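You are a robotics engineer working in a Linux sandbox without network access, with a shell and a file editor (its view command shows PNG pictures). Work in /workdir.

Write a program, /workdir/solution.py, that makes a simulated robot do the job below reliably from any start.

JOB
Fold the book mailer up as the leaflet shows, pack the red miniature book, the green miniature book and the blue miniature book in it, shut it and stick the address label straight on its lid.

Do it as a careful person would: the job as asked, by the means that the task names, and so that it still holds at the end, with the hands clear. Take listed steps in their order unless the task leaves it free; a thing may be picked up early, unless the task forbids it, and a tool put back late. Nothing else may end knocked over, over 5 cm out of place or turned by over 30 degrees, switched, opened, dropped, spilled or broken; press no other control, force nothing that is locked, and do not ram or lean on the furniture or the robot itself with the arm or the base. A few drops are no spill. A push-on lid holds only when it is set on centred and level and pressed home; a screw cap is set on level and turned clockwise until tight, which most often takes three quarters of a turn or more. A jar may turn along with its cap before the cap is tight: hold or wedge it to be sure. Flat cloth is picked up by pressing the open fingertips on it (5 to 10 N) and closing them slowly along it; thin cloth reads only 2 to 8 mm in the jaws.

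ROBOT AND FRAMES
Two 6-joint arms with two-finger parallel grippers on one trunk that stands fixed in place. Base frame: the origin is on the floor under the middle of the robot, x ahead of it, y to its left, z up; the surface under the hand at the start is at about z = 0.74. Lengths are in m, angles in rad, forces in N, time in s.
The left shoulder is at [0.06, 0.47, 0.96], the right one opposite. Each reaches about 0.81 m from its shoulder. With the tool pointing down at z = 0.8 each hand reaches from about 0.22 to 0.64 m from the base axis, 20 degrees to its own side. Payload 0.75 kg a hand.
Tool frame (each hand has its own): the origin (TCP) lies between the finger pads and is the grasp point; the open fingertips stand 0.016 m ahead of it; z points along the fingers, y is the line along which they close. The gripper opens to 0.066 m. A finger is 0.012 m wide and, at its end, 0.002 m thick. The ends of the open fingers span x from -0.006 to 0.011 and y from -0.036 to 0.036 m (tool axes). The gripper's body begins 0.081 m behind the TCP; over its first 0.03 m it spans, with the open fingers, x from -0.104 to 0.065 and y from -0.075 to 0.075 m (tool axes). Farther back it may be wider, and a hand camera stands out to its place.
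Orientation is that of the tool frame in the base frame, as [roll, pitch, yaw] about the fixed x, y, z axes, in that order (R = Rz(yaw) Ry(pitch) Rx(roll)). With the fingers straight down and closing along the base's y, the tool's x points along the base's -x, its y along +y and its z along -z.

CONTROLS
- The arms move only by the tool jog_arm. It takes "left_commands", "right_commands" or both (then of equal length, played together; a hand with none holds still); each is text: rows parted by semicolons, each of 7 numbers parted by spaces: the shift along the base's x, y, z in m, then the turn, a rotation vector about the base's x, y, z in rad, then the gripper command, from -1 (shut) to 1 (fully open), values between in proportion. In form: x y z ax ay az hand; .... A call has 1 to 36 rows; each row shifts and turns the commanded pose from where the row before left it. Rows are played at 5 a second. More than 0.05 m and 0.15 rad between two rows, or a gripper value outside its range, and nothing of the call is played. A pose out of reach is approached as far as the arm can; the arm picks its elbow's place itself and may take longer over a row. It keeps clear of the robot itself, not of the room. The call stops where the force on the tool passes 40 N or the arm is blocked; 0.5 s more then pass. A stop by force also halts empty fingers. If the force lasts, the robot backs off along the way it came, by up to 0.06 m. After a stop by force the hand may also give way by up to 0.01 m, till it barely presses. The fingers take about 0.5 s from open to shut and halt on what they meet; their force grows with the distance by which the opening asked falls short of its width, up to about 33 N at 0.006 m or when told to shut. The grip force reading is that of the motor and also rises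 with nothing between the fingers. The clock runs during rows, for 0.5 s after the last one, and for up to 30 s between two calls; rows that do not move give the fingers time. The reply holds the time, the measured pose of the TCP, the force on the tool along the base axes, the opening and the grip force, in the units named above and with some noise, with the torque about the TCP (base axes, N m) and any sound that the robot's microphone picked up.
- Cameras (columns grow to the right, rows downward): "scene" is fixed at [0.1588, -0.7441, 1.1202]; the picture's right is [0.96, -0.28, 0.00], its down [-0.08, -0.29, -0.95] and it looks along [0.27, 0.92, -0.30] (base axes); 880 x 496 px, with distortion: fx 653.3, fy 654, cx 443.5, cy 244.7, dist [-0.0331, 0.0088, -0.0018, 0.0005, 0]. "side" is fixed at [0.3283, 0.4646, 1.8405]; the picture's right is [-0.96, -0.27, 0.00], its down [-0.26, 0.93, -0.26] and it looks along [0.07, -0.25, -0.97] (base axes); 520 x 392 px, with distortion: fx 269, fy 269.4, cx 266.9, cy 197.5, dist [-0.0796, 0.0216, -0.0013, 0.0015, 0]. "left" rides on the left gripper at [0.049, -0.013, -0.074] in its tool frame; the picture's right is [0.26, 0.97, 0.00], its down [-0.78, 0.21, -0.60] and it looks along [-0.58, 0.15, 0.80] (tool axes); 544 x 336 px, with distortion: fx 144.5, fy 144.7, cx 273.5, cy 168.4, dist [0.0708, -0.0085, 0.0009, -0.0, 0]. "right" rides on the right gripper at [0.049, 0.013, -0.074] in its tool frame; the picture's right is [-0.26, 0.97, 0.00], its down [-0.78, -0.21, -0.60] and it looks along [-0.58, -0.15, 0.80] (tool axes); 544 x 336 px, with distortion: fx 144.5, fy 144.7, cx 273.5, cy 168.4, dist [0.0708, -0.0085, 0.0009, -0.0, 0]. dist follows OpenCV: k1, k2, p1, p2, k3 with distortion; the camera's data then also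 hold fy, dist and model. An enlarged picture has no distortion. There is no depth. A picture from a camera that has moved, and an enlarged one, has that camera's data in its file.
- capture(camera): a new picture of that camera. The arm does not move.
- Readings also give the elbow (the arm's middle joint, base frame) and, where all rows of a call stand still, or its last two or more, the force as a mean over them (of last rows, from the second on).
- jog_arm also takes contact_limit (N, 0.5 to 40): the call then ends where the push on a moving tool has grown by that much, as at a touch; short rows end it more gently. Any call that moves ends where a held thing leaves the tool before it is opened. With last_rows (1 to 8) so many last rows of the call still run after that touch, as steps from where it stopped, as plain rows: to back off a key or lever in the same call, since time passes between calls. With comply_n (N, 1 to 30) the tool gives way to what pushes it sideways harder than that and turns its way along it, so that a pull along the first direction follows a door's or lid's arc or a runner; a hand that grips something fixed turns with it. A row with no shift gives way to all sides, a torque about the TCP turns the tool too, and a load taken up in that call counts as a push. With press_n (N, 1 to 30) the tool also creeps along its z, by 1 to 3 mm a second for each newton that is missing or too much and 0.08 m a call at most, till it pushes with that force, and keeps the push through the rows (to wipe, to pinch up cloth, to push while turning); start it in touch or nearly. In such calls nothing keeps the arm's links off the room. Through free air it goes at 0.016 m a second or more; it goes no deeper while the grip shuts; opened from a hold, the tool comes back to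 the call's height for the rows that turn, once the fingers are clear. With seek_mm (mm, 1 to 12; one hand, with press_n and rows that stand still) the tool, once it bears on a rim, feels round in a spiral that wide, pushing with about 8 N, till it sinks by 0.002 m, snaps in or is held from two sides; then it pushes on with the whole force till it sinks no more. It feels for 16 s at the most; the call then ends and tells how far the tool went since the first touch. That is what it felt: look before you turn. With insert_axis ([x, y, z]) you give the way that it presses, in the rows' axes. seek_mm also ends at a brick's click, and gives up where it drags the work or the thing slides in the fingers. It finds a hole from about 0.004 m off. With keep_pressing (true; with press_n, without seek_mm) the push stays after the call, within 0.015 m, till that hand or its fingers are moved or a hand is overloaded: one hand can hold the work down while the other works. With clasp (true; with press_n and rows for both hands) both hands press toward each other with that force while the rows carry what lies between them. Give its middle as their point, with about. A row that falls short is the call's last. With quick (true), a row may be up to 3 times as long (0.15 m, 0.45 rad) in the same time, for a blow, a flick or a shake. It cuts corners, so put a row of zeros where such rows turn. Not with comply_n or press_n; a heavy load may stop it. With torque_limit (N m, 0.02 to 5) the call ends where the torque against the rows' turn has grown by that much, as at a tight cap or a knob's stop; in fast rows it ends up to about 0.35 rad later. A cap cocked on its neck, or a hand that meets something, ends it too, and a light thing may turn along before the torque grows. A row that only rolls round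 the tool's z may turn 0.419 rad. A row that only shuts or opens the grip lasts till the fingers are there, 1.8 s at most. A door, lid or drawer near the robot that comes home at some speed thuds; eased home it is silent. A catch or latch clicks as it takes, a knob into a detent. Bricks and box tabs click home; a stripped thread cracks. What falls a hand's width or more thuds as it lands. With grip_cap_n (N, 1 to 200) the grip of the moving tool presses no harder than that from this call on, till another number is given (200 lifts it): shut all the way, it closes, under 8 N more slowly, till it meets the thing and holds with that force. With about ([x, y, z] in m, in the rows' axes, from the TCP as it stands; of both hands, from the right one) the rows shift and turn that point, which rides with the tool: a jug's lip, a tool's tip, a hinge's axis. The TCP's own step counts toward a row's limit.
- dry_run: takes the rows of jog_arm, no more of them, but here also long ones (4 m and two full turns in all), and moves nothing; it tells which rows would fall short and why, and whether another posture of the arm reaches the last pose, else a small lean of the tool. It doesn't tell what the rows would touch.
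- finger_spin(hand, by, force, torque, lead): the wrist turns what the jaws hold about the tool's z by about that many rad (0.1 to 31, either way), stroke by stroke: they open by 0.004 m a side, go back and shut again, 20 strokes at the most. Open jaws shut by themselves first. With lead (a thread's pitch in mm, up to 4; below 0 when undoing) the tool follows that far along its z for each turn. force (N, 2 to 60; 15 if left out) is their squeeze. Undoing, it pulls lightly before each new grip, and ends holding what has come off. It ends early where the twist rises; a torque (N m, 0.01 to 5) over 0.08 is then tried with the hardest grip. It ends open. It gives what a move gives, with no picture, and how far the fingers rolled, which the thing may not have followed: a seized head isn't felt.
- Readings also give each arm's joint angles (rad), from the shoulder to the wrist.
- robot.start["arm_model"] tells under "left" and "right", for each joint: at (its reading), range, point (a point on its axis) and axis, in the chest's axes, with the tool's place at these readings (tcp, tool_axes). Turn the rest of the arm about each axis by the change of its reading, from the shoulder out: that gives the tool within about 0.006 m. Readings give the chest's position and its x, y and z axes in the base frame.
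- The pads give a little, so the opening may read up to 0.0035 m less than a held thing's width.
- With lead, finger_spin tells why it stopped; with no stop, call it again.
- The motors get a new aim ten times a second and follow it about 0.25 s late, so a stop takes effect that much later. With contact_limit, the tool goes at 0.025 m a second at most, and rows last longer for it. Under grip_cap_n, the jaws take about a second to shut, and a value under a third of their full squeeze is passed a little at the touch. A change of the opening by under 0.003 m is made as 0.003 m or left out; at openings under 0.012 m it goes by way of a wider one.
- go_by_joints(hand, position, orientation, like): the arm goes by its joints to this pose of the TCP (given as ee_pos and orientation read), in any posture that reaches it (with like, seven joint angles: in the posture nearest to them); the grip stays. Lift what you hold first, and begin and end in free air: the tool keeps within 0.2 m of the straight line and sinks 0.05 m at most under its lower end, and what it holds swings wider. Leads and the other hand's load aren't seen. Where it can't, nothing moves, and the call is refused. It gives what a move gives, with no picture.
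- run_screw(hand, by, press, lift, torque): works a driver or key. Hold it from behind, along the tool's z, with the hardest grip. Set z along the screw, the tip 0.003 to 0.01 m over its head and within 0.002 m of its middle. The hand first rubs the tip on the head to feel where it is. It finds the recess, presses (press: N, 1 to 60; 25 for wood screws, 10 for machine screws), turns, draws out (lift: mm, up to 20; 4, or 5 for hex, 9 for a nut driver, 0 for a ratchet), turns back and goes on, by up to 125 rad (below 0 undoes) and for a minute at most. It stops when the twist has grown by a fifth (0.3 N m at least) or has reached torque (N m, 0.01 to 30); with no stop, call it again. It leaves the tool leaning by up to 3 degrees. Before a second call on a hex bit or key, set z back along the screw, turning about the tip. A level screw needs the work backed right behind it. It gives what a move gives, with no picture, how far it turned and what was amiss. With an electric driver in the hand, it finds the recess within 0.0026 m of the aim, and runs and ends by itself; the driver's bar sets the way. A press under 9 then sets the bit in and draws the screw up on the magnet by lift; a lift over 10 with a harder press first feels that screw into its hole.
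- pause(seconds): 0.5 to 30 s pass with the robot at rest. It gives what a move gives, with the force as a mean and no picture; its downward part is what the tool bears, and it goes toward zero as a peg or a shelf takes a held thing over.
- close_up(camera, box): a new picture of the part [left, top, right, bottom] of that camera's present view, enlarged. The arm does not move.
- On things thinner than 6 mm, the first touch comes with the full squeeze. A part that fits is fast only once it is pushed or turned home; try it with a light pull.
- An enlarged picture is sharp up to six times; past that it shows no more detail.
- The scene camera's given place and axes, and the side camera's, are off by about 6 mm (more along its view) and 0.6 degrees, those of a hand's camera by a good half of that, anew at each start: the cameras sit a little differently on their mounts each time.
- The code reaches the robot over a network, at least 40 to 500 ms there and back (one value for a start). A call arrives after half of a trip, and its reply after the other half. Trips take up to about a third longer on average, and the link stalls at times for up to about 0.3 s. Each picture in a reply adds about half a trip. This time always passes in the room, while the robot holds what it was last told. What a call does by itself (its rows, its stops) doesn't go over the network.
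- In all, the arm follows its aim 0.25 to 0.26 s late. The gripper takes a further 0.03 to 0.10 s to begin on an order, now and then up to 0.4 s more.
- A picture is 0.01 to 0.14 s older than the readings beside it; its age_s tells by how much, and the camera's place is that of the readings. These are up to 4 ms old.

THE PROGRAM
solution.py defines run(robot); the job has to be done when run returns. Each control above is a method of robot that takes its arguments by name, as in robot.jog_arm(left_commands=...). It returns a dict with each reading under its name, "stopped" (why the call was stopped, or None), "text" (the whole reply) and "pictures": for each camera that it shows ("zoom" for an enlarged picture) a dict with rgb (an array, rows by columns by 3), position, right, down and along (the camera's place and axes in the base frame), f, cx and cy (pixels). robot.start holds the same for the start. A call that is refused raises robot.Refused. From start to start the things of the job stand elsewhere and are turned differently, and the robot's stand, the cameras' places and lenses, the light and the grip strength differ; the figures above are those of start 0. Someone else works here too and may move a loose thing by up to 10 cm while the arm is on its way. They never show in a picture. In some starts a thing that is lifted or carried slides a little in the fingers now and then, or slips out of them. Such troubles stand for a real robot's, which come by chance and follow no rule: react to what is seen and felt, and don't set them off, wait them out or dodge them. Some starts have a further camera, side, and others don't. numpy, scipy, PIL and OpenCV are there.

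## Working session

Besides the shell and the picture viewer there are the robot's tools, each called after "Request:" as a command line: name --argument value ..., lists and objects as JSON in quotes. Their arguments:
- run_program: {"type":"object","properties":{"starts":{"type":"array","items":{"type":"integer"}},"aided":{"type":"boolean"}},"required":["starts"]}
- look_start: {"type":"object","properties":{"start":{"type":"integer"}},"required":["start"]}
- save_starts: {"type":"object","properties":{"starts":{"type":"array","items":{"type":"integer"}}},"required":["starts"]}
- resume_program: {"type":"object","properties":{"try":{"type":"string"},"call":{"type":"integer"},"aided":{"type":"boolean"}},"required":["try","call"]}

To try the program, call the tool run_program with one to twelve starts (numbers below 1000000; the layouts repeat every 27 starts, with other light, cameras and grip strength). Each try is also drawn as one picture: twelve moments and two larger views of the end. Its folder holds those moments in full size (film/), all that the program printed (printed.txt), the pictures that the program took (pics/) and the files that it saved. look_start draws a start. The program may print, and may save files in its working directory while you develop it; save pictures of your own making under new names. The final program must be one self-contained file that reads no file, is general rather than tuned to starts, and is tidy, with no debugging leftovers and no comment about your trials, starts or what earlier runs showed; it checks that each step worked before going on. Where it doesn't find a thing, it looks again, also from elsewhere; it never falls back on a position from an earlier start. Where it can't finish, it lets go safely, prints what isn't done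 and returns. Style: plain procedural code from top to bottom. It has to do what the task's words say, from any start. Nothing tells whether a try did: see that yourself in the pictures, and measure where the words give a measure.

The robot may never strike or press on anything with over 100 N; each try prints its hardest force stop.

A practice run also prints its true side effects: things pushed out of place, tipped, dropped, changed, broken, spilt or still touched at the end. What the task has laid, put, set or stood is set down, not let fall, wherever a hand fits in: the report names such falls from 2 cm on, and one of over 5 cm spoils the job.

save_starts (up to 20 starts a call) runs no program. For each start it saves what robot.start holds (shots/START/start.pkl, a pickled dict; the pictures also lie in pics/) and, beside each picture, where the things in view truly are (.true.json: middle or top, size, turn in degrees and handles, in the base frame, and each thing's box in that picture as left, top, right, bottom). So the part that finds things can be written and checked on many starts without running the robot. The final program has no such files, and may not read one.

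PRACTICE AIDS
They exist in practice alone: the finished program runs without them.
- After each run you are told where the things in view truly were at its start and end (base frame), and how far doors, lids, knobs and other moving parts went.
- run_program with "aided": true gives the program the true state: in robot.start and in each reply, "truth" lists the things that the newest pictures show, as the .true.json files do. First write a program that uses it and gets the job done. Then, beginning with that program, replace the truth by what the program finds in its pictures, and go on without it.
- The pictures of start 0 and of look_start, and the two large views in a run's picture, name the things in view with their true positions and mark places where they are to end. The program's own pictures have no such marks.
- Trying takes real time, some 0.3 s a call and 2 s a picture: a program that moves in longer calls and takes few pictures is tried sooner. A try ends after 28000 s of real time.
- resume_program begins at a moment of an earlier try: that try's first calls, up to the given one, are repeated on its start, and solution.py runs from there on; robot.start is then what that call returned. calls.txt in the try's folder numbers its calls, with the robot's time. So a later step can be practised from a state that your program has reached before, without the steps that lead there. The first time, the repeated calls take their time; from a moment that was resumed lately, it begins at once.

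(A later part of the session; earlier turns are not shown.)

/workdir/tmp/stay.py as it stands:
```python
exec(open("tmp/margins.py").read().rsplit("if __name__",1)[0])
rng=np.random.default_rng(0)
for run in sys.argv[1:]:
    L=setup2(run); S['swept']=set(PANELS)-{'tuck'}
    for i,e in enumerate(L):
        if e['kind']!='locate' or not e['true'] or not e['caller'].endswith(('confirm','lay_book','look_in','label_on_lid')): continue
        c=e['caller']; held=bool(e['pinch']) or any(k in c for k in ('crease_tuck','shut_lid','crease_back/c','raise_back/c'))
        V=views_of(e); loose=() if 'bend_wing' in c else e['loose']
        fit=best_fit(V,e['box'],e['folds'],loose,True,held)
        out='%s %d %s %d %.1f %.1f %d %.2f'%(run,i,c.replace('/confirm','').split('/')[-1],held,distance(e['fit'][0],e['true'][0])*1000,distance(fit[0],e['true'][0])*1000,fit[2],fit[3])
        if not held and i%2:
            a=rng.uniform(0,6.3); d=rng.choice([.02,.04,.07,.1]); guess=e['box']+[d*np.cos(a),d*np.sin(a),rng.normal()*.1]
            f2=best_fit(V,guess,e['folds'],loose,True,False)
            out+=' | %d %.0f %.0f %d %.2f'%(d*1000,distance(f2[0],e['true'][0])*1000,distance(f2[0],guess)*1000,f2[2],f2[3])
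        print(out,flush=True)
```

```bash
cd /workdir && (timeout 560 python3 tmp/stay.py 094_start48 094_start36 > tmp/stay1.txt 2>&1 &) ; cat dev/d_way.py dev/g_find.py
```

```text
# ---------------------------------------------------------------- ways through free air

FINGER_BALLS = np.array([(3.5, 1.5, 13, 5), (3.5, 5, 2, 9), (2, 10, -14, 15), (0, 14, -38, 23), (0, 14, -62, 24)]) * MM
HAND_BALLS = np.array([(0, y, -86, 25) for y in (-58, -29, 0, 29, 58)] + [(x, y, -94, 11) for x in (-25, 25) for y in (-69, 69)] + [
    (54, 0, -80, 27), (-55, 0, -115, 33), (-88, 0, -115, 33), (0, 0, -130, 50), (0, 0, -190, 38)]) * MM
ROBOT_STAND = dict(place=np.array([-0.13, 0.0, 0.0]), size=np.array([0.6, 1.6, 0.09]))


def tool_balls(gap):
    """The fingers and the gripper's body as balls in the tool's axes: x, y, z, radius."""
    finger = FINGER_BALLS + [0, gap / 2, 0, 0]
    return np.r_[finger, finger * [1, -1, 1, 1], HAND_BALLS]


def balls(hand, q, gap):
    """The hand with what it holds and the forearm as balls: middles and radii."""
    p, R = true_pose(hand, q)
    joints = chain(hand, q)[2]
    local = np.r_[tool_balls(gap), S['load'][hand]]
    forearm = joints[2] + np.linspace(0, 0.85, 7)[:, None] * (joints[4] - joints[2])
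    return np.r_[p + local[:, :3] @ R.T, forearm], np.r_[local[:, 3], [0.032] * 7]


def to_thing(points, thing):
    """Distances of points from an upright box that stands on the table."""
    x, y, yaw = thing['place']
    d = np.abs((points - [x, y, TABLE]) @ about_z(yaw)) - thing['size'] * [0.5, 0.5, 1]
    return np.linalg.norm(np.maximum(d, 0), axis=-1) + np.minimum(d.max(-1), 0)


def clearances(hand, rows):
    """For each row, how far the arm is from the mailer, the other arm, the table and what stands there."""
    middles, radii = map(np.array, zip(*[balls(hand, q, gap) for q, gap, _ in rows]))
    other, sizes = balls(OTHER[hand], S['aim'].get(OTHER[hand], S['q'][OTHER[hand]]), S['grip'][OTHER[hand]])
    o, B = box_frame()
    card = card_points(S['folds']) @ B.T + o
    gaps = [cKDTree(card).query(middles)[0] - 3 * MM, middles[..., 2] - TABLE, to_thing(middles, ROBOT_STAND) - 10 * MM,
            (np.linalg.norm(middles[..., None, :] - other, axis=-1) - sizes).min(-1) - 5 * MM]
    return (np.min(gaps + [to_thing(middles, thing) for thing in S['things'].values()], 0) - radii).min(1)


def route(hand, p, R, gap=None):
    """Rows to a tool pose: straight if that is clear, else by way of places higher up or farther out."""
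    gap = S['grip'][hand] if gap is None else gap
    q0, q1 = S['aim'][hand], posture(hand, p, R)
    ends = clearances(hand, [(q0, S['grip'][hand], FREE), (q1, gap, FREE)])

    def asides(q):
        P, Q = true_pose(hand, q)
        out = np.array([0, -SIDE[hand], 0.3])
        ways = [(0.0, q)]
        for shift in (0.04 * UP, -0.05 * Q[:, 2], 0.09 * UP, 0.1 * out, 0.15 * UP, 0.1 * out + 0.1 * UP, 0.2 * out,
                      0.18 * out + 0.14 * UP, 0.08 * UP - [0.08, 0, 0]):
            ways.append((np.linalg.norm(shift), true_solve(hand, P + shift, Q, q)))
        return [(length, aside) for length, aside in ways if aside is not None and aside[4] > 0.05]

    def margin(rows, first, last):
        """The least room to spare, where less is asked close to the ends of the way."""
        places = np.array([chain(hand, q)[0] for q, _, _ in rows])
        asked = [15 * MM + 0 * places[:, 0]]
        for q, room, counts in ((q0, ends[0], first), (q1, ends[1], last)):
            asked += [room - 3 * MM + 0.15 * np.linalg.norm(places - chain(hand, q)[0], axis=1)] * counts
        return (clearances(hand, rows) - np.min(asked, 0)).min()

    best = (-np.inf, None)
    for _, a, b in sorted(((da + db, a, b) for da, a in asides(q0) for db, b in asides(q1)), key=lambda way: way[0]):
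        stops = [q0] + [a] * (a is not q0) + [b] * (b is not q1) + [q1]
        rows = [row for start, end in zip(stops, stops[1:]) for row in swing(hand, start, end, gap)]
        room = margin(rows, 1, 1)
        if room > best[0] + 1 * MM:
            best = (room, rows)
        if room >= 0:
            break
    if best[0] < 0:
        print('   tight route', hand, best[0] / MM, ends / MM)
    return best[1]


def go(targets, exact=False):
    """Move the hands one after the other through free air to (place, axes[, opening])."""
    for hand, target in targets.items():
        recover(hand)
        stopped = play({hand: route(hand, *target[:3])})
        if stopped:
            raise Trouble(stopped)
    if exact:
        settle(list(targets))


def move(hand, *poses, **pace):
    """Lead a hand in straight lines through poses."""
    stopped = play({hand: glide(hand, poses, **pace)})
    if stopped:
        raise Trouble(stopped)


def press(hand, *poses, **pace):
    """Lead a hand through poses that press on something; a stop by force only shows that it presses, and is returned."""
    return play({hand: glide(hand, poses, **pace)})


def lag(hand, target):
    return target[0] - true_pose(hand, S['q'][hand])[0]


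def creep(hand, poses, ahead=FREE):
    """Lead a loaded hand through poses one by one, aiming ahead by what it lags; returns how far ahead that is at the end."""
    for target in poses:
        move(hand, (target[0] + ahead, *target[1:]), speed=0.05)
        ahead = ahead + 0.8 * lag(hand, target)
        ahead /= max(1, np.linalg.norm(ahead) / (20 * MM))
    return ahead


def jaws(hand):
    return S['reply'][hand + '_finger_gap'] / MM


def limit_grip(hand, force):
    if S['cap'][hand] != force:
        play({hand: [(S['aim'][hand], S['grip'][hand], S['push'][hand])]}, grip_cap_n=force)
        S['cap'][hand] = force


def drawn_back(target, by):
    """A pose drawn back along the fingers by so many mm."""
    return target[0] - by * MM * target[1][:, 2], target[1], target[2], FREE


def aimed(hand):
    return (*true_pose(hand, S['aim'][hand]), S['grip'][hand], FREE)


def withdraw(hand, by):
    move(hand, drawn_back(aimed(hand), by), speed=0.12)


def unload(*hands, rise=18):
    """Take the push off the fingertips, then lift them straight up."""
    rows = {}
    for hand in hands:
        p, R, gap, _ = aimed(hand)
        p = np.r_[true_pose(hand, S['q'][hand])[0][:2], p[2]]
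        rows[hand] = glide(hand, [(p + height * MM * UP, R, gap, FREE) for height in (0, 4, rise)], 0.1)
    play(rows)


def let_go(hand, gap=40, by=60):
    """Take the push off, open the fingers and draw them back."""
    p, R, grip, _ = aimed(hand)
    move(hand, (p, R, grip, FREE), *[(p, R, gap * MM, FREE)] * 3)
    S['pinch'].pop(hand, None)
    withdraw(hand, by)


# ---------------------------------------------------------------- poses on the mailer
# Steps are written for the right hand, in mm from the middle of the base, and mirrored for the left.


def own_side(hand, place=None):
    """The mailer's origin on the table and its axes, mirrored so that u points to this hand's side."""
    o, B = box_frame(place)
    return o - HALF * UP, B * [SIDE[hand], 1, 1]


def pose(hand, point, axes, gap=0.0, finger=0, push=(0, 0, 0), place=None):
    """Tool pose with the fingertips (or one of them) at a point (u, v, height) on the hand's own side."""
    o, B = own_side(hand, place)
    R = B @ axes
    return (o + B @ np.array(point, float) * MM - R @ (TIP + [0, finger * gap * MM / 2, 0]), R * [1, SIDE[hand], 1],
            gap * MM, B @ np.array(push, float))


def tip_of(hand, target, finger=0):
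    o, B = own_side(hand)
    return B.T @ (target[0] + target[1] @ (TIP + [0, SIDE[hand] * finger * target[2] / 2, 0]) - o) / MM


def tip(hand, finger=0):
    """Where the fingertips (or one of them) are: u, v and height in mm, on the hand's own side."""
    return tip_of(hand, (*true_pose(hand, S['q'][hand]), S['grip'][hand]), finger)


def lower_finger(axes):
    return -np.sign(axes[2, 1])


def swung(name, angle, point):
    """Where a point (u, v, height in mm) of the flat blank gets to as one crease folds, and the turn."""
    panel = PANELS[name]
    r, pivot = turn(panel['axis'] * np.radians(angle)), (panel['pivot'] + HALF * UP) / MM
    return pivot + r @ (np.array(point, float) - pivot), r


def facing(along, closing):
    """Tool axes with the fingers along one direction and closing as nearly as possible along another."""
    z = unit(along)
    x = unit(cross(np.asarray(closing, float), z))
    return np.array([x, cross(z, x), z]).T


def follow(hand, path, start, end, finger=0, speed=0.05, within=1.0, stray=None):
    """Lead a fingertip along path(angle) until it has truly come to the end; False if it does not."""
    goal = tip_of(hand, path(end), finger)
    tangent = tip_of(hand, path(end + 0.5), finger) - tip_of(hand, path(end - 0.5), finger)
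    aim = end
    for _ in range(5):
        move(hand, *[path(a) for a in np.linspace(start, aim, 2 + int(abs(aim - start) / 6))[1:]], speed=speed)
        miss = goal - tip(hand, finger)
        behind = miss @ tangent / (tangent @ tangent)
        if stray is not None and miss @ stray < -1:
            return False
        if behind < within:
            return True
        start, aim = aim, min(aim + 1.3 * behind, end + 35)
    return behind < 3 * within


# ---------------------------------------------------------------- finding the mailer, however it is folded

NAMES = list(PANELS)
FOLD_RANGE = {'base': (0, 60), 'back': (0, 100), 'front': (0, 100), 'lid': (-20, 93), 'wing': (-24, 113), 'outer': (0, 92)}
TUCK_REST = 55
FOLD_SPREAD = 1.2
VIEW_SPREAD = np.r_[[0.5 * MM] * 3, np.radians([0.14] * 3)]


def distance(a, b):
    """How far the mailer's parts travel between two places."""
    return np.linalg.norm((a - b)[..., :2], axis=-1) + 0.13 * np.abs((a - b)[..., 2])


def make_view(pic, doubt=1):
    """A picture made ready for fitting the mailer to it."""
    mark_card(pic)
    height, width = pic['card'].shape
    p, R = camera_pose(pic)
    xy = np.stack(np.meshgrid(np.arange(3, width, 7), np.arange(3, height, 7)), -1).reshape(-1, 2)
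    depth = arm_depth(pic)
    grain = 2 * MM * pic['f'] / max(np.linalg.norm(box_frame()[0] - p), 0.2)
    slopes = [cv2.Sobel(image, cv2.CV_32F, *order) / 8 for image in (pic['light'] / 0.05, pic['card'] / 0.3) for order in ((1, 0), (0, 1))]
    tensor = [cv2.GaussianBlur(slopes[a] * slopes[b] + slopes[a + 2] * slopes[b + 2], (0, 0), max(grain, 1.2)) for a, b in ((0, 0), (0, 1), (1, 1))]
    return dict(pic=pic, p=p, R=R, doubt=doubt, depth=depth, grain=max(grain, 1.5), tensor=tensor, rays=rays(pic, xy),
                card=pic['card'][xy[:, 1], xy[:, 0]], arms=depth[xy[:, 1], xy[:, 0]])


def placed_frames(place, folds):
    """The panels' rotations and shifts in the base frame."""
    o, B = box_frame(place)
    R, t = map(np.array, zip(*panel_frames(folds).values()))
    return B @ R, t @ B.T + o


def cast(frames, origin, directions):
    """For each ray, the distance to the first panel that it meets (9 for none), and that panel."""
    R, t = frames
    start, d = np.einsum('kji,kj->ki', R, origin - t), directions @ R
    reach = -start[:, None, 2] / (d[..., 2] + 1e-12)
    cells = np.clip((start[:, None, :2] + reach[..., None] * d[..., :2]) / MM + 300.5, 0, 600).astype(int)
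    reach = np.where((CHART[cells[..., 1], cells[..., 0]] == np.arange(len(R))[:, None]) & (reach > 0), reach, 9)
    return reach.min(0), reach.argmin(0)


def seen_edges(view, frames):
    """The panels' edges that the camera would see: points, panels, pixels, normals, and which lie against the room."""
    pic, p, R = view['pic'], view['p'], view['R']
    axes = frames[0][EDGE_PANEL]
    points, out = (axes @ EDGE[..., None])[..., 0] + frames[1][EDGE_PANEL], (axes @ EDGE_OUT[..., None])[..., 0]
    distance = np.linalg.norm(points - p, axis=1)
    ray, face = (points - p) / distance[:, None], axes[..., 2]
    aside = unit(cross(cross(out, face), ray))
    aside *= np.sign((aside * out).sum(1))[:, None]
    x = pixels(pic, ray @ R)
    keep = np.flatnonzero((np.abs((ray * face).sum(1)) > 0.12) & (ray @ R[:, 2] > 0.4) & (distance > 0.03)
                          & (sample(view['depth'], x) > distance))
    points, ray, aside, face, distance = points[keep], ray[keep], aside[keep], face[keep], distance[keep]
    inside = cast(frames, p, unit(points - MM * aside - p))[0]
    outside, beyond = cast(frames, p, unit(points + 3.5 * MM * aside - p))
    outline = outside == 9
    apart = (outside > distance + 8 * MM) & (EDGE_BEYOND[keep] < 0) & (beyond != EDGE_PANEL[keep])
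    seen = (inside > distance - 7 * MM) & (outline | apart)
    points = points + outline[:, None] * HALF * face * np.sign((face * aside).sum(1))[:, None]
    c = (points[seen] - p) @ R
    x = pixels(pic, c)
    across = unit(pixels(pic, c + cross(aside, ray)[seen] @ R * MM) - x + 1e-9)[:, ::-1] * [-1, 1]
    across *= np.sign(((pixels(pic, c + aside[seen] @ R * MM) - x) * across).sum(1))[:, None]
    return points[seen], EDGE_PANEL[keep][seen], x, across, outline[seen]


def likeness(views, place, folds, edges=True):
    """How well the mailer so placed and folded covers card and no table, with its edges on those of the pictures."""
    frames, score = placed_frames(place, folds), 0.0
    for view in views:
        covered = cast(frames, view['p'], view['rays'] @ view['R'].T)[0] < view['arms']
        card = view['card'][covered]
        score += np.minimum(card, 0.6 * card).sum() * 49 / (2 * view['grain']) ** 2
        if edges:
            _, _, x, across, _ = seen_edges(view, frames)
            a, b, c = [sample(image, x, np.nan) for image in view['tensor']]
            strength = a * across[:, 0] ** 2 + 2 * b * across[:, 0] * across[:, 1] + c * across[:, 1] ** 2
            score += np.nansum(2 * strength / (strength + a + c - strength + 0.5) - 0.8)
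    return score


def shift_search(views, place, folds, steps):
    """Shift and turn the mailer while that makes it match the pictures better; place and score."""
    best = likeness(views, place, folds, False)
    for step in steps:
        moves = [sign * step * MM * np.array(way) for way in ((1, 0, 0), (0, 1, 0), (0, 0, 8)) for sign in (1, -1)]
        for _ in range(8):
            scores = [likeness(views, place + m, folds, False) for m in moves]
            if max(scores) <= best + 1:
                break
            best, place = max(scores), place + moves[np.argmax(scores)]
    return place, best


def fold_range(name):
    return FOLD_RANGE.get(name.split()[-1], (-48, 113 if name in S['swept'] else 10))


def fold_search(views, place, folds, name):
    """The folds with one crease set to the angle that matches the pictures best; a slight doubt keeps what was expected."""
    angles = np.arange(*fold_range(name), 4.0)
    tries = [{name: angle} for angle in angles]
    if name == 'lid' and 'tuck' in S['swept']:
        tries = [{name: angle, 'tuck': TUCK_REST} for angle in angles] + [{name: angle, 'tuck': 176 - angle} for angle in angles[angles > 58]]
    if name.endswith('outer'):
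        top, inner = name.replace('outer', 'top'), name.replace('outer', 'inner')
        tries += [{name: a, top: b, inner: c} for a, b, c in [(0, 0, 0), (90, 90, 90)] + [
            (a, b, c) for a in range(25, 90, 8) for b, c in ((10, 0), (30, 0), (45, 10), (40, 25), (50, 45))]]

    def merit(trial):
        change = sum(abs(angle - folds.get(crease, 0.0)) for crease, angle in trial.items())
        return likeness(views, place, {**folds, **trial}) - min(12, change / 3)

    return {**folds, **max([{name: folds.get(name, 0.0)}] + tries, key=merit)}


def edge_fit(views, place, folds, loose, spans, within=20 * MM):
    """Draw the mailer's edges onto those of the pictures: place, folds, and how much of its outline was found there."""
    spread = np.r_[within, within, 8 * within, [np.radians(15 if name in loose else 0.01 if name == 'base' else FOLD_SPREAD) for name in NAMES],
                   np.concatenate([VIEW_SPREAD * view['doubt'] for view in views])]
    start = np.r_[place, np.radians([folds.get(name, 0.0) for name in NAMES]), np.zeros(6 * len(views))]
    x, count = start.copy(), 3 + len(NAMES)
    for span in spans:
        frames = placed_frames(x[:3], dict(zip(NAMES, np.degrees(x[3:count]))))
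        hinges = (frames[0] @ np.array([panel['axis'] for panel in PANELS.values()])[..., None])[..., 0]
        pivots = (frames[0] @ np.array([panel['pivot'] for panel in PANELS.values()])[..., None])[..., 0] + frames[1]
        parts = []
        for k, view in enumerate(views):
            own = slice(count + 6 * k, count + 6 * k + 6)
            pic, p, R = view['pic'], view['p'] + x[own][:3], turn(x[own][3:]) @ view['R']
            points, panels, xy, across, outline = seen_edges({**view, 'p': p, 'R': R}, frames)
            reach = int(np.ceil(span * view['grain'] / 2))
            light = edge_profile(pic['light'], xy, across, reach + 0.5)
            card = edge_profile(pic['card'], xy, across, reach + 3)
            step = np.nan_to_num(np.abs(light[:, 2:] - light[:, :-2]) * 100 * (np.minimum(card[:, 12:], card[:, :-12]) > -0.3))
            near = np.exp(-0.5 * np.linspace(-1, 1, step.shape[1]) ** 2)
            miss, strength = strongest(np.where(outline[:, None], outline_drop(pic, xy, across, reach), step) * near, reach)
            told = outline & (np.abs(card[:, [2 * reach, 2 * reach + 12]]).min(1) > 0.3)
            slope = np.stack([((pixels(pic, (points + e - p) @ R) - xy) * across).sum(1) / 1e-5 for e in np.eye(3) * 1e-5], 1)
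            J = np.zeros((len(points), len(x)))
            J[:, :2], J[:, 2] = slope[:, :2], cross(points - [*x[:2], 0], slope)[:, 2]
            J[:, 3:count] = (cross(points[:, None] - pivots, slope[:, None]) * hinges).sum(2) * CARRIES[:, panels].T
            J[:, own] = -np.c_[slope, cross(points - p, slope)]
            scale = np.maximum(np.linalg.norm(slope, axis=1) * MM, 0.7)
            parts.append((J / scale[:, None], miss / scale, (strength > 2) * np.where(outline, 0.5, 0.15), told))
        J, miss, weight, told = map(np.concatenate, zip(*parts))
        step = np.zeros(len(x))
        for part in (1, 0.7, 0.5, 0.4, 0.3):
            w = weight / (1 + ((miss - J @ step) / max(span * part, 1.5)) ** 2) ** 2
            step = np.linalg.solve((J.T * w) @ J + np.diag(spread ** -2), (J.T * w) @ miss - (x - start) / spread ** 2)
        x += step
    found = int((told & (w > 0.12)).sum())
    folds = dict(zip(NAMES, np.degrees(x[3:count])))
    return x[:3], {**folds, **{name: np.clip(folds[name], *fold_range(name)) for name in loose}}, found, found / max(told.sum(), 1)


def fit_mailer(views, place, folds, loose):
    """Place and folds that match the pictures, starting from a guess; also how many outline points agree, and their share."""
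    place = shift_search(views, place, folds, (12, 6, 3))[0]
    if loose:
        place = edge_fit(views, place, folds, (), (10, 6, 4))[0]
    for _ in range(2):
        before = folds
        for name in loose:
            folds = fold_search(views, place, folds, name)
        if all(abs(folds[name] - before.get(name, 0)) < 10 for name in loose):
            break
        place = edge_fit(views, shift_search(views, place, folds, (6, 3))[0], folds, (), (8, 5))[0]
    return edge_fit(views, place, folds, loose, (10, 7, 5, 4, 3))


def fit_in_place(views, place, folds, loose):
    """The fit for a mailer that has stayed where it was."""
    for name in loose:
        folds = fold_search(views, place, folds, name)
    return edge_fit(views, place, folds, loose, (10, 7, 5, 4, 3), 2 * MM)


def search_mailer(views, place, folds, loose):
    """The best fit from guesses all round a place."""
    steps = np.arange(-0.125, 0.13, 0.025)
    guesses = place + np.stack(np.meshgrid(steps, steps, np.radians([-22, 0, 22])), -1).reshape(-1, 3)
    best = np.argsort([-likeness(views, guess, folds, False) for guess in guesses])[:3]
    return max((fit_mailer(views, guess, folds, loose) for guess in guesses[best]), key=lambda fit: likeness(views, *fit[:2]))


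def agrees(fit, share):
    return fit[2] >= 15 and fit[3] >= share


def best_fit(views, place, folds, loose, untouched, held):
    """The mailer's fit; one that the robot has not moved is taken to be in place unless it fits clearly better elsewhere."""
    staying = fit_in_place(views, place, folds, loose) if untouched else None
    if untouched and held:
        return staying
    fit = fit_mailer(views, place, folds, loose)
    if not (agrees(fit, 0.45) and fit[2] >= 30 or held):
        fit = max(fit, search_mailer(views, place, folds, loose), key=lambda fit: likeness(views, *fit[:2]))
    return staying if untouched and (distance(place, fit[0]) < 8 * MM or fit[2] * fit[3] < 1.3 * staying[2] * staying[3]) else fit
```

```bash
cd /workdir && cat dev/i_place.py dev/j_fold.py
```

```text
# ---------------------------------------------------------------- keeping track of the mailer and making room for a step

PLACES = np.stack(np.meshgrid(np.arange(0.29, 0.445, 0.01), np.arange(-0.12, 0.245, 0.01),
                              np.radians(np.arange(-125, -54, 5))), -1).reshape(-1, 3)
AMPLE = 18 * MM


def fold(name):
    return S['folds'].get(name, 0.0)


def expect(folds):
    S['folds'] = {**S['folds'], **folds}


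def views_of(cameras):
    o, B = box_frame()
    around = (np.r_[card_points(S['folds']), card_points({}) * 0.6] * 1.15) @ B.T + o
    return [make_view(look(name, around if name in HANDS else None), 3 if name in S['pinch'] else 1) for name in cameras]


def locate(*loose, untouched=False):
    """Look at the mailer with the hands' cameras; the named creases may stand anywhere. Returns how far it has moved."""
    views, before = views_of(HANDS), S['box']
    held = bool(S['pinch']) or any(S['push'][hand].any() for hand in HANDS)
    fit = best_fit(views, before, S['folds'], loose, untouched, held)
    report(views, loose, fit)  # DEV
    if not (agrees(fit, 0.28) or held and untouched):
        raise Trouble('the mailer does not look as expected')
    S['box'], S['folds'] = fit[:2]
    return distance(before, S['box'])


def confirm(*loose):
    """Look again just before touching the mailer."""
    if locate(*loose, untouched=True) > 20 * MM:
        raise Trouble('the mailer has been moved')


def parked(hand, place=None):
    for u, v in [(205, -20), (205, -60), (235, -80), (260, -120), (300, -150)]:
        target = pose(hand, (u, v, 185), pointing(180, 23, 0), 66, place=place)
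        if ease(hand, *target[:2]) > 0:
            break
    return target


def park(*hands):
    """Wait beside the mailer, looking at it, out of the other hand's way."""
    for hand in hands:
        if hand in S['pinch']:
            let_go(hand)
        if np.linalg.norm(parked(hand)[0] - aimed(hand)[0]) > 25 * MM or S['grip'][hand] < OPEN / 2:
            go({hand: parked(hand)})


def ease(hand, p, R):
    """How far tool poses lie within the arm's reach and the wrist's range, as a length."""
    wrist = p - 0.2 * R[..., 2] - S['model'][hand]['point'][1]
    span = np.linalg.norm(wrist, axis=-1)
    rise = np.arcsin(wrist[..., 2] / span) + np.arccos(np.clip((0.306 ** 2 + span ** 2 - 0.3 ** 2) / (0.612 * span), -1, 1))
    forearm = unit(wrist - 0.306 * (np.cos(rise)[..., None] * unit(wrist * [1, 1, 0]) + np.sin(rise)[..., None] * UP))
    bend = np.degrees(np.arccos((forearm * R[..., 2]).sum(-1)))
    twist = np.degrees(np.arccos(np.clip((unit(cross(forearm, R[..., 2])) * R[..., 1]).sum(-1), -1, 1)))
    return np.min([0.59 - span, (np.degrees(rise) - 10.7) * 4 * MM, (bend - 12) * 2 * MM, (172 - twist) * 2 * MM], 0)


def at_places(points, places):
    """Points given in the mailer's axes, for each place of the mailer."""
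    B = Rotation.from_euler('z', places[:, 2:]).as_matrix()
    return points @ B.transpose(0, 2, 1) + np.c_[places[:, :2], np.full(len(places), TABLE + HALF)][:, None]


def thinned(points, cell):
    return points[np.unique((points / cell).round(), axis=0, return_index=True)[1]]


def hands_room(stances, places):
    """For each place of the mailer, the least room that the hands have in the stances (hand, pose) on it."""
    o, B = box_frame()
    room, low = np.full(len(places), np.inf), []
    for hand, (p, R, gap, _) in stances:
        frame = at_places(np.r_[[p - o], p - o + R.T] @ B, places)
        room = np.minimum(room, ease(hand, frame[:, 0], (frame[:, 1:] - frame[:, :1]).transpose(0, 2, 1)))
        low += [[*(p - o + R @ ball[:3]) @ B, ball[3]] for ball in tool_balls(gap)]
    low = thinned(np.array([ball for ball in low if ball[2] - ball[3] < 0.11]), 12 * MM)
    within = room > -AMPLE
    middles = at_places(low[:, :3], places[within])
    gaps = [to_thing(middles, ROBOT_STAND) - 12 * MM] + [to_thing(middles, thing) for thing in S['things'].values()]
    room[within] = np.minimum(room[within], (np.min(gaps, 0) - low[:, 3]).min(1))
    return room


def card_room(places):
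    """For each place of the mailer, its distance from the other things."""
    frames = panel_frames(S['folds']).values()
    edges = np.concatenate([EDGE[EDGE_PANEL == k] @ R.T + t for k, (R, t) in enumerate(frames)])
    points = at_places(thinned(edges[edges[:, 2] < 0.1], 20 * MM), places)
    return np.min([to_thing(points, thing).min(1) for thing in [ROBOT_STAND, *S['things'].values()]], 0)


def pinch_place(hand):
    """Where along the front wall a hand takes it: near its own corner, unless a wing stands there or soon will."""
    return -20 if len(S['packed']) == len(COLOURS) or fold(hand + ' wing') > 45 else 52


def on_front(hand, height=34, force=0, gap=0, v=-51.5, place=None):
    """The pose that pinches the front wall."""
    return pose(hand, (S['pinch'].get(hand, pinch_place(hand)), v, height), facing(pointing(180, 25)[:, 2], (0, 1, 0)), gap, push=(0, 0, -force), place=place)


def pinch_stances(hand):
    return [(hand, on_front(hand, 85, 0, 44)), (hand, on_front(hand, gap=44))]


def steady_front(hand):
    """Pinch the front wall upright and press the mailer onto the table with it."""
    if S['pinch'].get(hand) == pinch_place(hand):
        return
    park(OTHER[hand])
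    if hand in S['pinch']:
        let_go(hand)

    def over(height):
        return on_front(hand, height, 0, 44, swung('front', fold('front'), (0, -114, 0))[0][1])

    go({hand: over(90)}, True)
    confirm()
    move(hand, over(85), over(55), on_front(hand, gap=44), speed=0.08)
    move(hand, *[on_front(hand, gap=gap) for gap in (25, 8, 0, 0, 0)], on_front(hand, force=10))
    if jaws(hand) < 1.2:
        raise Trouble('the front wall is not between the fingers')
    S['pinch'][hand] = pinch_place(hand)
    expect({'front': 90})


def carry(hand, target):
    """Draw the mailer to another place by its pinched front wall."""
    start, idle = S['box'], OTHER[hand]
    steady_front(hand)
    go({idle: parked(idle, max(start, target, key=lambda place: -SIDE[idle] * place[1]))})
    move(hand, *[on_front(hand, 37, place=start + part * (target - start)) for part in np.linspace(0, 1, 6)],
         on_front(hand, place=target), on_front(hand, force=10, place=target), speed=0.08)
    S['box'] = target
    park(idle)


def on_flap(hand, height, force=0, place=None):
    if fold('lid') >= 20:
        return pose(hand, (80 if fold('lid') > 68 else 98.5, -20, height + 62.5), pointing(180, 30, 90), push=(0, 0, -force), place=place)
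    for v, lean in [(83, 15), (20, 15), (20, 28), (-30, 28)][int(fold('back') >= 8):]:
        if ease(hand, *pose(hand, (135, v, 20), pointing(160, lean))[:2]) > 5 * MM:
            break
    return pose(hand, (135, v, height), pointing(160, lean), push=(0, 0, -force), place=place)


def slide(target):
    """Slide the mailer over the table with a fingertip at either side, on a flat flap, on the top of a side wall or on the lid."""
    def together(*stages):
        if play({hand: glide(hand, [on_flap(hand, *stage) for stage in stages]) for hand in HANDS}):
            raise Trouble('the mailer does not slide')

    go({hand: on_flap(hand, 20 + fold('base')) for hand in HANDS}, True)
    confirm()
    start = S['box']
    together((20, 0), (5, 0), (3.5, 6))
    together(*[(3.5, 6, start + part * (target - start)) for part in np.linspace(0, 1, 2 + int(distance(start, target) / 0.007))[1:]])
    ends = {hand: on_flap(hand, 3.5, 6, target) for hand in HANDS}
    play({hand: glide(hand, [(end[0] + np.clip(1.2 * lag(hand, end), -0.02, 0.02) * [1, 1, 0], *end[1:])]) for hand, end in ends.items()})
    S['box'] = target
    expect({'base': 0})
    unload(*HANDS, rise=30)


def best_place(stances, moving):
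    """The place with most room for the stances that is near, square and free to go to: its merit, room and the place."""
    places = np.r_[[S['box']], PLACES[PLACES[:, 0] > S['nearest']]]
    room = hands_room(stances, places)
    room[1:] = np.minimum(room[1:], hands_room(moving, places[1:]) + AMPLE / 2)
    chosen = np.r_[0, 1 + np.argsort(-room[1:])[:2500]]
    places, clear = places[chosen], card_room(places[chosen])
    room = np.minimum(room[chosen], clear)
    merit = np.minimum(room, AMPLE) - 0.025 * distance(places, S['box']) - 0.015 * np.abs(places[:, 2] + np.pi / 2)
    merit[0] += 7 * MM
    for k in np.argsort(-merit):
        if card_room(places[0] + np.linspace(0, 1, 8)[:, None] * (places[k] - places[0])).min() >= min(clear[0], 8 * MM) - MM:
            return merit[k], room[k], places[k] if k else None


def bring(stances, hands):
    """Move the mailer to where one of the hands has room for a step with stances(hand); returns that hand."""
    for _ in range(4):
        plans = []
        for hand in hands:
            movers = [OTHER[hand], hand] if fold('front') > 60 and fold('lid') < 20 else [None]
            movers.sort(key=lambda mover: mover and hands_room(pinch_stances(mover), S['box'][None])[0] < 0)
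            moving = pinch_stances(movers[0]) if movers[0] else [(each, on_flap(each, 4)) for each in HANDS]
            plans.append((*best_place(stances(hand), moving), hand, movers[0]))
        _, room, target, hand, mover = max(plans, key=lambda plan: plan[0])
        print('   plan', stances.__name__, hand, '%.0f' % (room / MM), None if target is None else (target * [1000, 1000, 57.3]).round())  # DEV
        if target is None:
            break
        carry(mover, target) if mover else slide(target)
        locate('base')
    return hand


# ---------------------------------------------------------------- the front and back walls

ON_LID, ON_BASE = pointing(140, 20, 20), pointing(130, 22, -40)
AT_EDGE, UNDER = pointing(172, 14, 90), pointing(180, 55, 90)
LOWER = lower_finger(UNDER)
TIPPING, BEHIND_FRONT, ON_FLAP = pointing(188, 28, 85), pointing(94, 39, -90), pointing(180, 8, 170)


def hold(hand, u, v, axes, brace=(0, 0), gap=0):
    """Press the mailer onto the table with the fingertips."""
    move(hand, pose(hand, (u, v, 6), axes, gap), pose(hand, (u, v, 3.5), axes, gap, push=(0, 0, -3)), speed=0.06)
    for force in (18, 13, 8):
        if not play({hand: glide(hand, [pose(hand, (u, v, 3.5), axes, gap, push=(*brace, -force))])}):
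            break
    expect({'base': 0})


def at_wing(hand, angle, push=0.0, out=0.0, down=0.0, above=0.0):
    """The pose with a fingertip against the edge of the wing, as that rises."""
    x, r = swung('right wing', angle, (146 + out, 174, above))
    return pose(hand, x, AT_EDGE, 36, LOWER, -push * r[:, 0] - down * UP)


def under_wing(hand, u, height):
    return pose(hand, (u, 180, height), UNDER, 66, LOWER)


def under_lid(hand, angle):
    x, r = swung('back', angle, (86, 180, 0))
    return pose(hand, x, facing(pointing(180, 55 + 15 * min(1, angle / 45))[:, 2], -LOWER * r[:, 2]), 66, LOWER)


def back_stances(hand):
    holder = OTHER[hand]
    return [(holder, pose(holder, (75, 170, 3), ON_LID)), (holder, pose(holder, (20, -10, 3), ON_BASE))] + [
        (hand, target) for target in (at_wing(hand, 0, out=7), under_wing(hand, 154, 2), under_lid(hand, 5), under_lid(hand, 45),
                                      under_lid(hand, 92), drawn_back(under_lid(hand, 45), 75))]


def lift_wing(hand):
    """Bend the flat wing up a little by friction: a fingertip on the table presses on its edge, then rises with it."""
    holder, wing = OTHER[hand], hand + ' wing'
    go({holder: pose(holder, (75, 170, 20), ON_LID), hand: at_wing(hand, 0, out=9, above=12)}, True)
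    confirm()
    move(holder, pose(holder, (75, 170, 15), ON_LID))
    hold(holder, 75, 170, ON_LID, brace=(-3, 0))
    for force in (9, 11, 13):
        locate()
        move(hand, at_wing(hand, 0, out=4, above=3), at_wing(hand, 0, 0, 3, 2), at_wing(hand, 0, 3, 0, 3), at_wing(hand, 0, force, 0, 2), speed=0.02)
        follow(hand, lambda angle: at_wing(hand, angle, force), 0, 23, LOWER, speed=0.02, stray=np.array([-1 / 7, 0, 0]))
        move(hand, at_wing(hand, 12, 4), at_wing(hand, 8, out=8), at_wing(hand, 0, out=12, above=12), speed=0.03)
        expect({wing: 9})
        locate(wing)
        if fold(wing) > 6.5:
            return unload(holder)
    raise Trouble('the wing does not lift')


def raise_back():
    """Get a finger under the lid by its wing and swing lid and back wall up."""
    hand = bring(back_stances, [hand for hand in HANDS if fold(hand + ' wing') > 6.5] or HANDS)
    holder = OTHER[hand]
    if fold(hand + ' wing') < 6.5:
        lift_wing(hand)
    go({hand: under_wing(hand, 158, 12), holder: pose(holder, (20, -10, 20), ON_BASE)}, True)
    hold(holder, 20, -10, ON_BASE)
    confirm()
    move(hand, under_wing(hand, 151, 4), under_wing(hand, 148, 2), under_wing(hand, 136, 2), speed=0.02)
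    move(hand, under_wing(hand, 86, 3))
    move(hand, *[under_lid(hand, angle) for angle in (*np.linspace(5, 92, 12), 75, 60, 45)], speed=0.08)
    expect({'back': 35})
    withdraw(hand, 75)
    unload(holder, rise=40)
    park(*HANDS)
    locate('back', 'base')


def on_back(hand, angle):
    return pose(hand, swung('back', angle, (65, 92, 4))[0], TIPPING)


def behind_front(hand, v, height, force=0):
    return pose(hand, (30, v, height), BEHIND_FRONT, 66, 1, (0, 0, -force))


def under_front(hand, angle, force=0):
    return behind_front(hand, *swung('front', angle, (0, -102, 0))[0][1:], force)


def round_lid(hand, angle, u=78, wider=0, force=0):
    """The pose that has the lid between the fingers, from the side."""
    x = swung('back', angle, (u, np.interp(angle, [120, 150], [145, 135]), max(0, u - 92) * 0.12 - wider / 2))[0]
    r = swung('back', min(angle, 142), x)[1]
    return pose(hand, x, facing(pointing(180, np.interp(angle, [90, 140], [54, 38]))[:, 2], r[:, 2]),
                np.interp(angle, [110, 140], [14, 22]) + wider, -1, (0, 0, -force))


def crease_stances(hand):
    holder = OTHER[hand]
    return [(holder, pose(holder, (195, 0, height), ON_FLAP, 60)) for height in (3, 90)] + [
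        (hand, round_lid(hand, *x)) for x in [(42, 165, 36), (34,), (90,), (125,), (160,), (76, 165, 26)]]


def front_stances(hand):
    holder = OTHER[hand]
    return crease_stances(holder) + [
        (holder, target) for target in (on_back(holder, 69), on_back(holder, 15), pose(holder, (55, 0, 3), TIPPING))] + [
        (hand, target) for target in (behind_front(hand, -116, 80), behind_front(hand, -92, 4), under_front(hand, 100), under_front(hand, 155))]


def bear_down(hand, on_wall):
    """Press an overfolded wall down by and by, so that its ears give way and it comes to its stop."""
    stops = 0
    for angle, force in [(140, 4), (146, 8), (152, 10), (158, 11), (162, 12), (164, 14), (164, 14), (164, 14)]:
        stops += bool(press(hand, *[on_wall(hand, angle, force=force)] * 3))
        if stops > 1:
            break


def raise_front():
    """Tip the base up by pressing the back wall down, set it down with a finger under the front wall, and crease that."""
    hand = bring(front_stances, HANDS)
    holder, back = OTHER[hand], fold('back')
    go({holder: on_back(holder, back + 35 - fold('base')), hand: behind_front(hand, -116, 80 + fold('base'))}, True)
    confirm('base')
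    if fold('front') < 30:
        if fold('base') < 10:
            move(holder, *[on_back(holder, angle) for angle in np.linspace(back + 5, back - 19, 4)], speed=0.06)
        move(hand, behind_front(hand, -112, 35), behind_front(hand, -100, 10), behind_front(hand, -92, 4), speed=0.08)
        move(holder, on_back(holder, back + 5), speed=0.08)
    else:
        move(hand, behind_front(hand, -122, 30), under_front(hand, 20), speed=0.08)
    move(holder, pose(holder, (55, 12, 50), TIPPING), pose(holder, (55, 0, 30), TIPPING), speed=0.08)
    hold(holder, 55, 0, TIPPING)
    expect({'front': max(15, fold('front'))})
    locate()
    follow(hand, lambda angle: under_front(hand, angle), 30, 100, 1, speed=0.06, within=5)
    move(hand, *[under_front(hand, angle) for angle in (80, 60, 48)], speed=0.08)
    unload(holder, rise=10)
    hold(holder, 55, 33, TIPPING)
    follow(hand, lambda angle: under_front(hand, angle), 50, 128, 1, speed=0.06, within=3)
    move(holder, pose(holder, (55, 33, 3.5), TIPPING, push=(0, 0, -8)))
    bear_down(hand, under_front)
    move(hand, *[under_front(hand, angle) for angle in (145, 120, 100, 80, 60)], behind_front(hand, -115, 80), speed=0.1)
    expect({'front': 92, 'left front ear': -40, 'right front ear': -40})
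    go({hand: pose(hand, (150, -70, 110), pointing(140, 20, 0), 60)})
    locate('front', 'left front ear', 'right front ear')
    if fold('front') > 60:
        crease_back(holder)
    else:
        unload(holder, rise=90)
        park(*HANDS)


def crease_back(hand=None):
    """Take the lid between the fingers and fold the back wall well past upright; the hand, if named, now holds the base down."""
    holding = hand is not None
    if not holding:
        hand = bring(crease_stances, HANDS)
        park(*HANDS)
    holder = OTHER[hand]
    go({holder: pose(holder, (195, 0, 90), ON_FLAP, 60)})
    hold(holder, 195, 0, ON_FLAP, gap=60)
    if holding:
        unload(hand, rise=90)
    go({hand: pose(hand, (170, 40, 110), pointing(180, 40, 90), 50)})
    go({hand: round_lid(hand, fold('back') + 8, 165, 36)}, True)
    confirm('back')
    back = fold('back')
    move(hand, round_lid(hand, back, 155, 36), round_lid(hand, back, 78, 36), round_lid(hand, back), speed=0.08)
    follow(hand, lambda angle: round_lid(hand, angle), back, 130, -1, speed=0.08, within=4)
    bear_down(hand, round_lid)
    move(hand, *[round_lid(hand, angle) for angle in np.linspace(145, 78, 8)], round_lid(hand, 76, 78, 26), round_lid(hand, 76, 165, 26), speed=0.1)
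    expect({'back': 80, 'lid': -5, hand + ' wing': -20, 'left back ear': -40, 'right back ear': -40})
    unload(holder, rise=60)
    park(*HANDS)
    locate('back', 'front', hand + ' wing', 'left back ear', 'right back ear')
```

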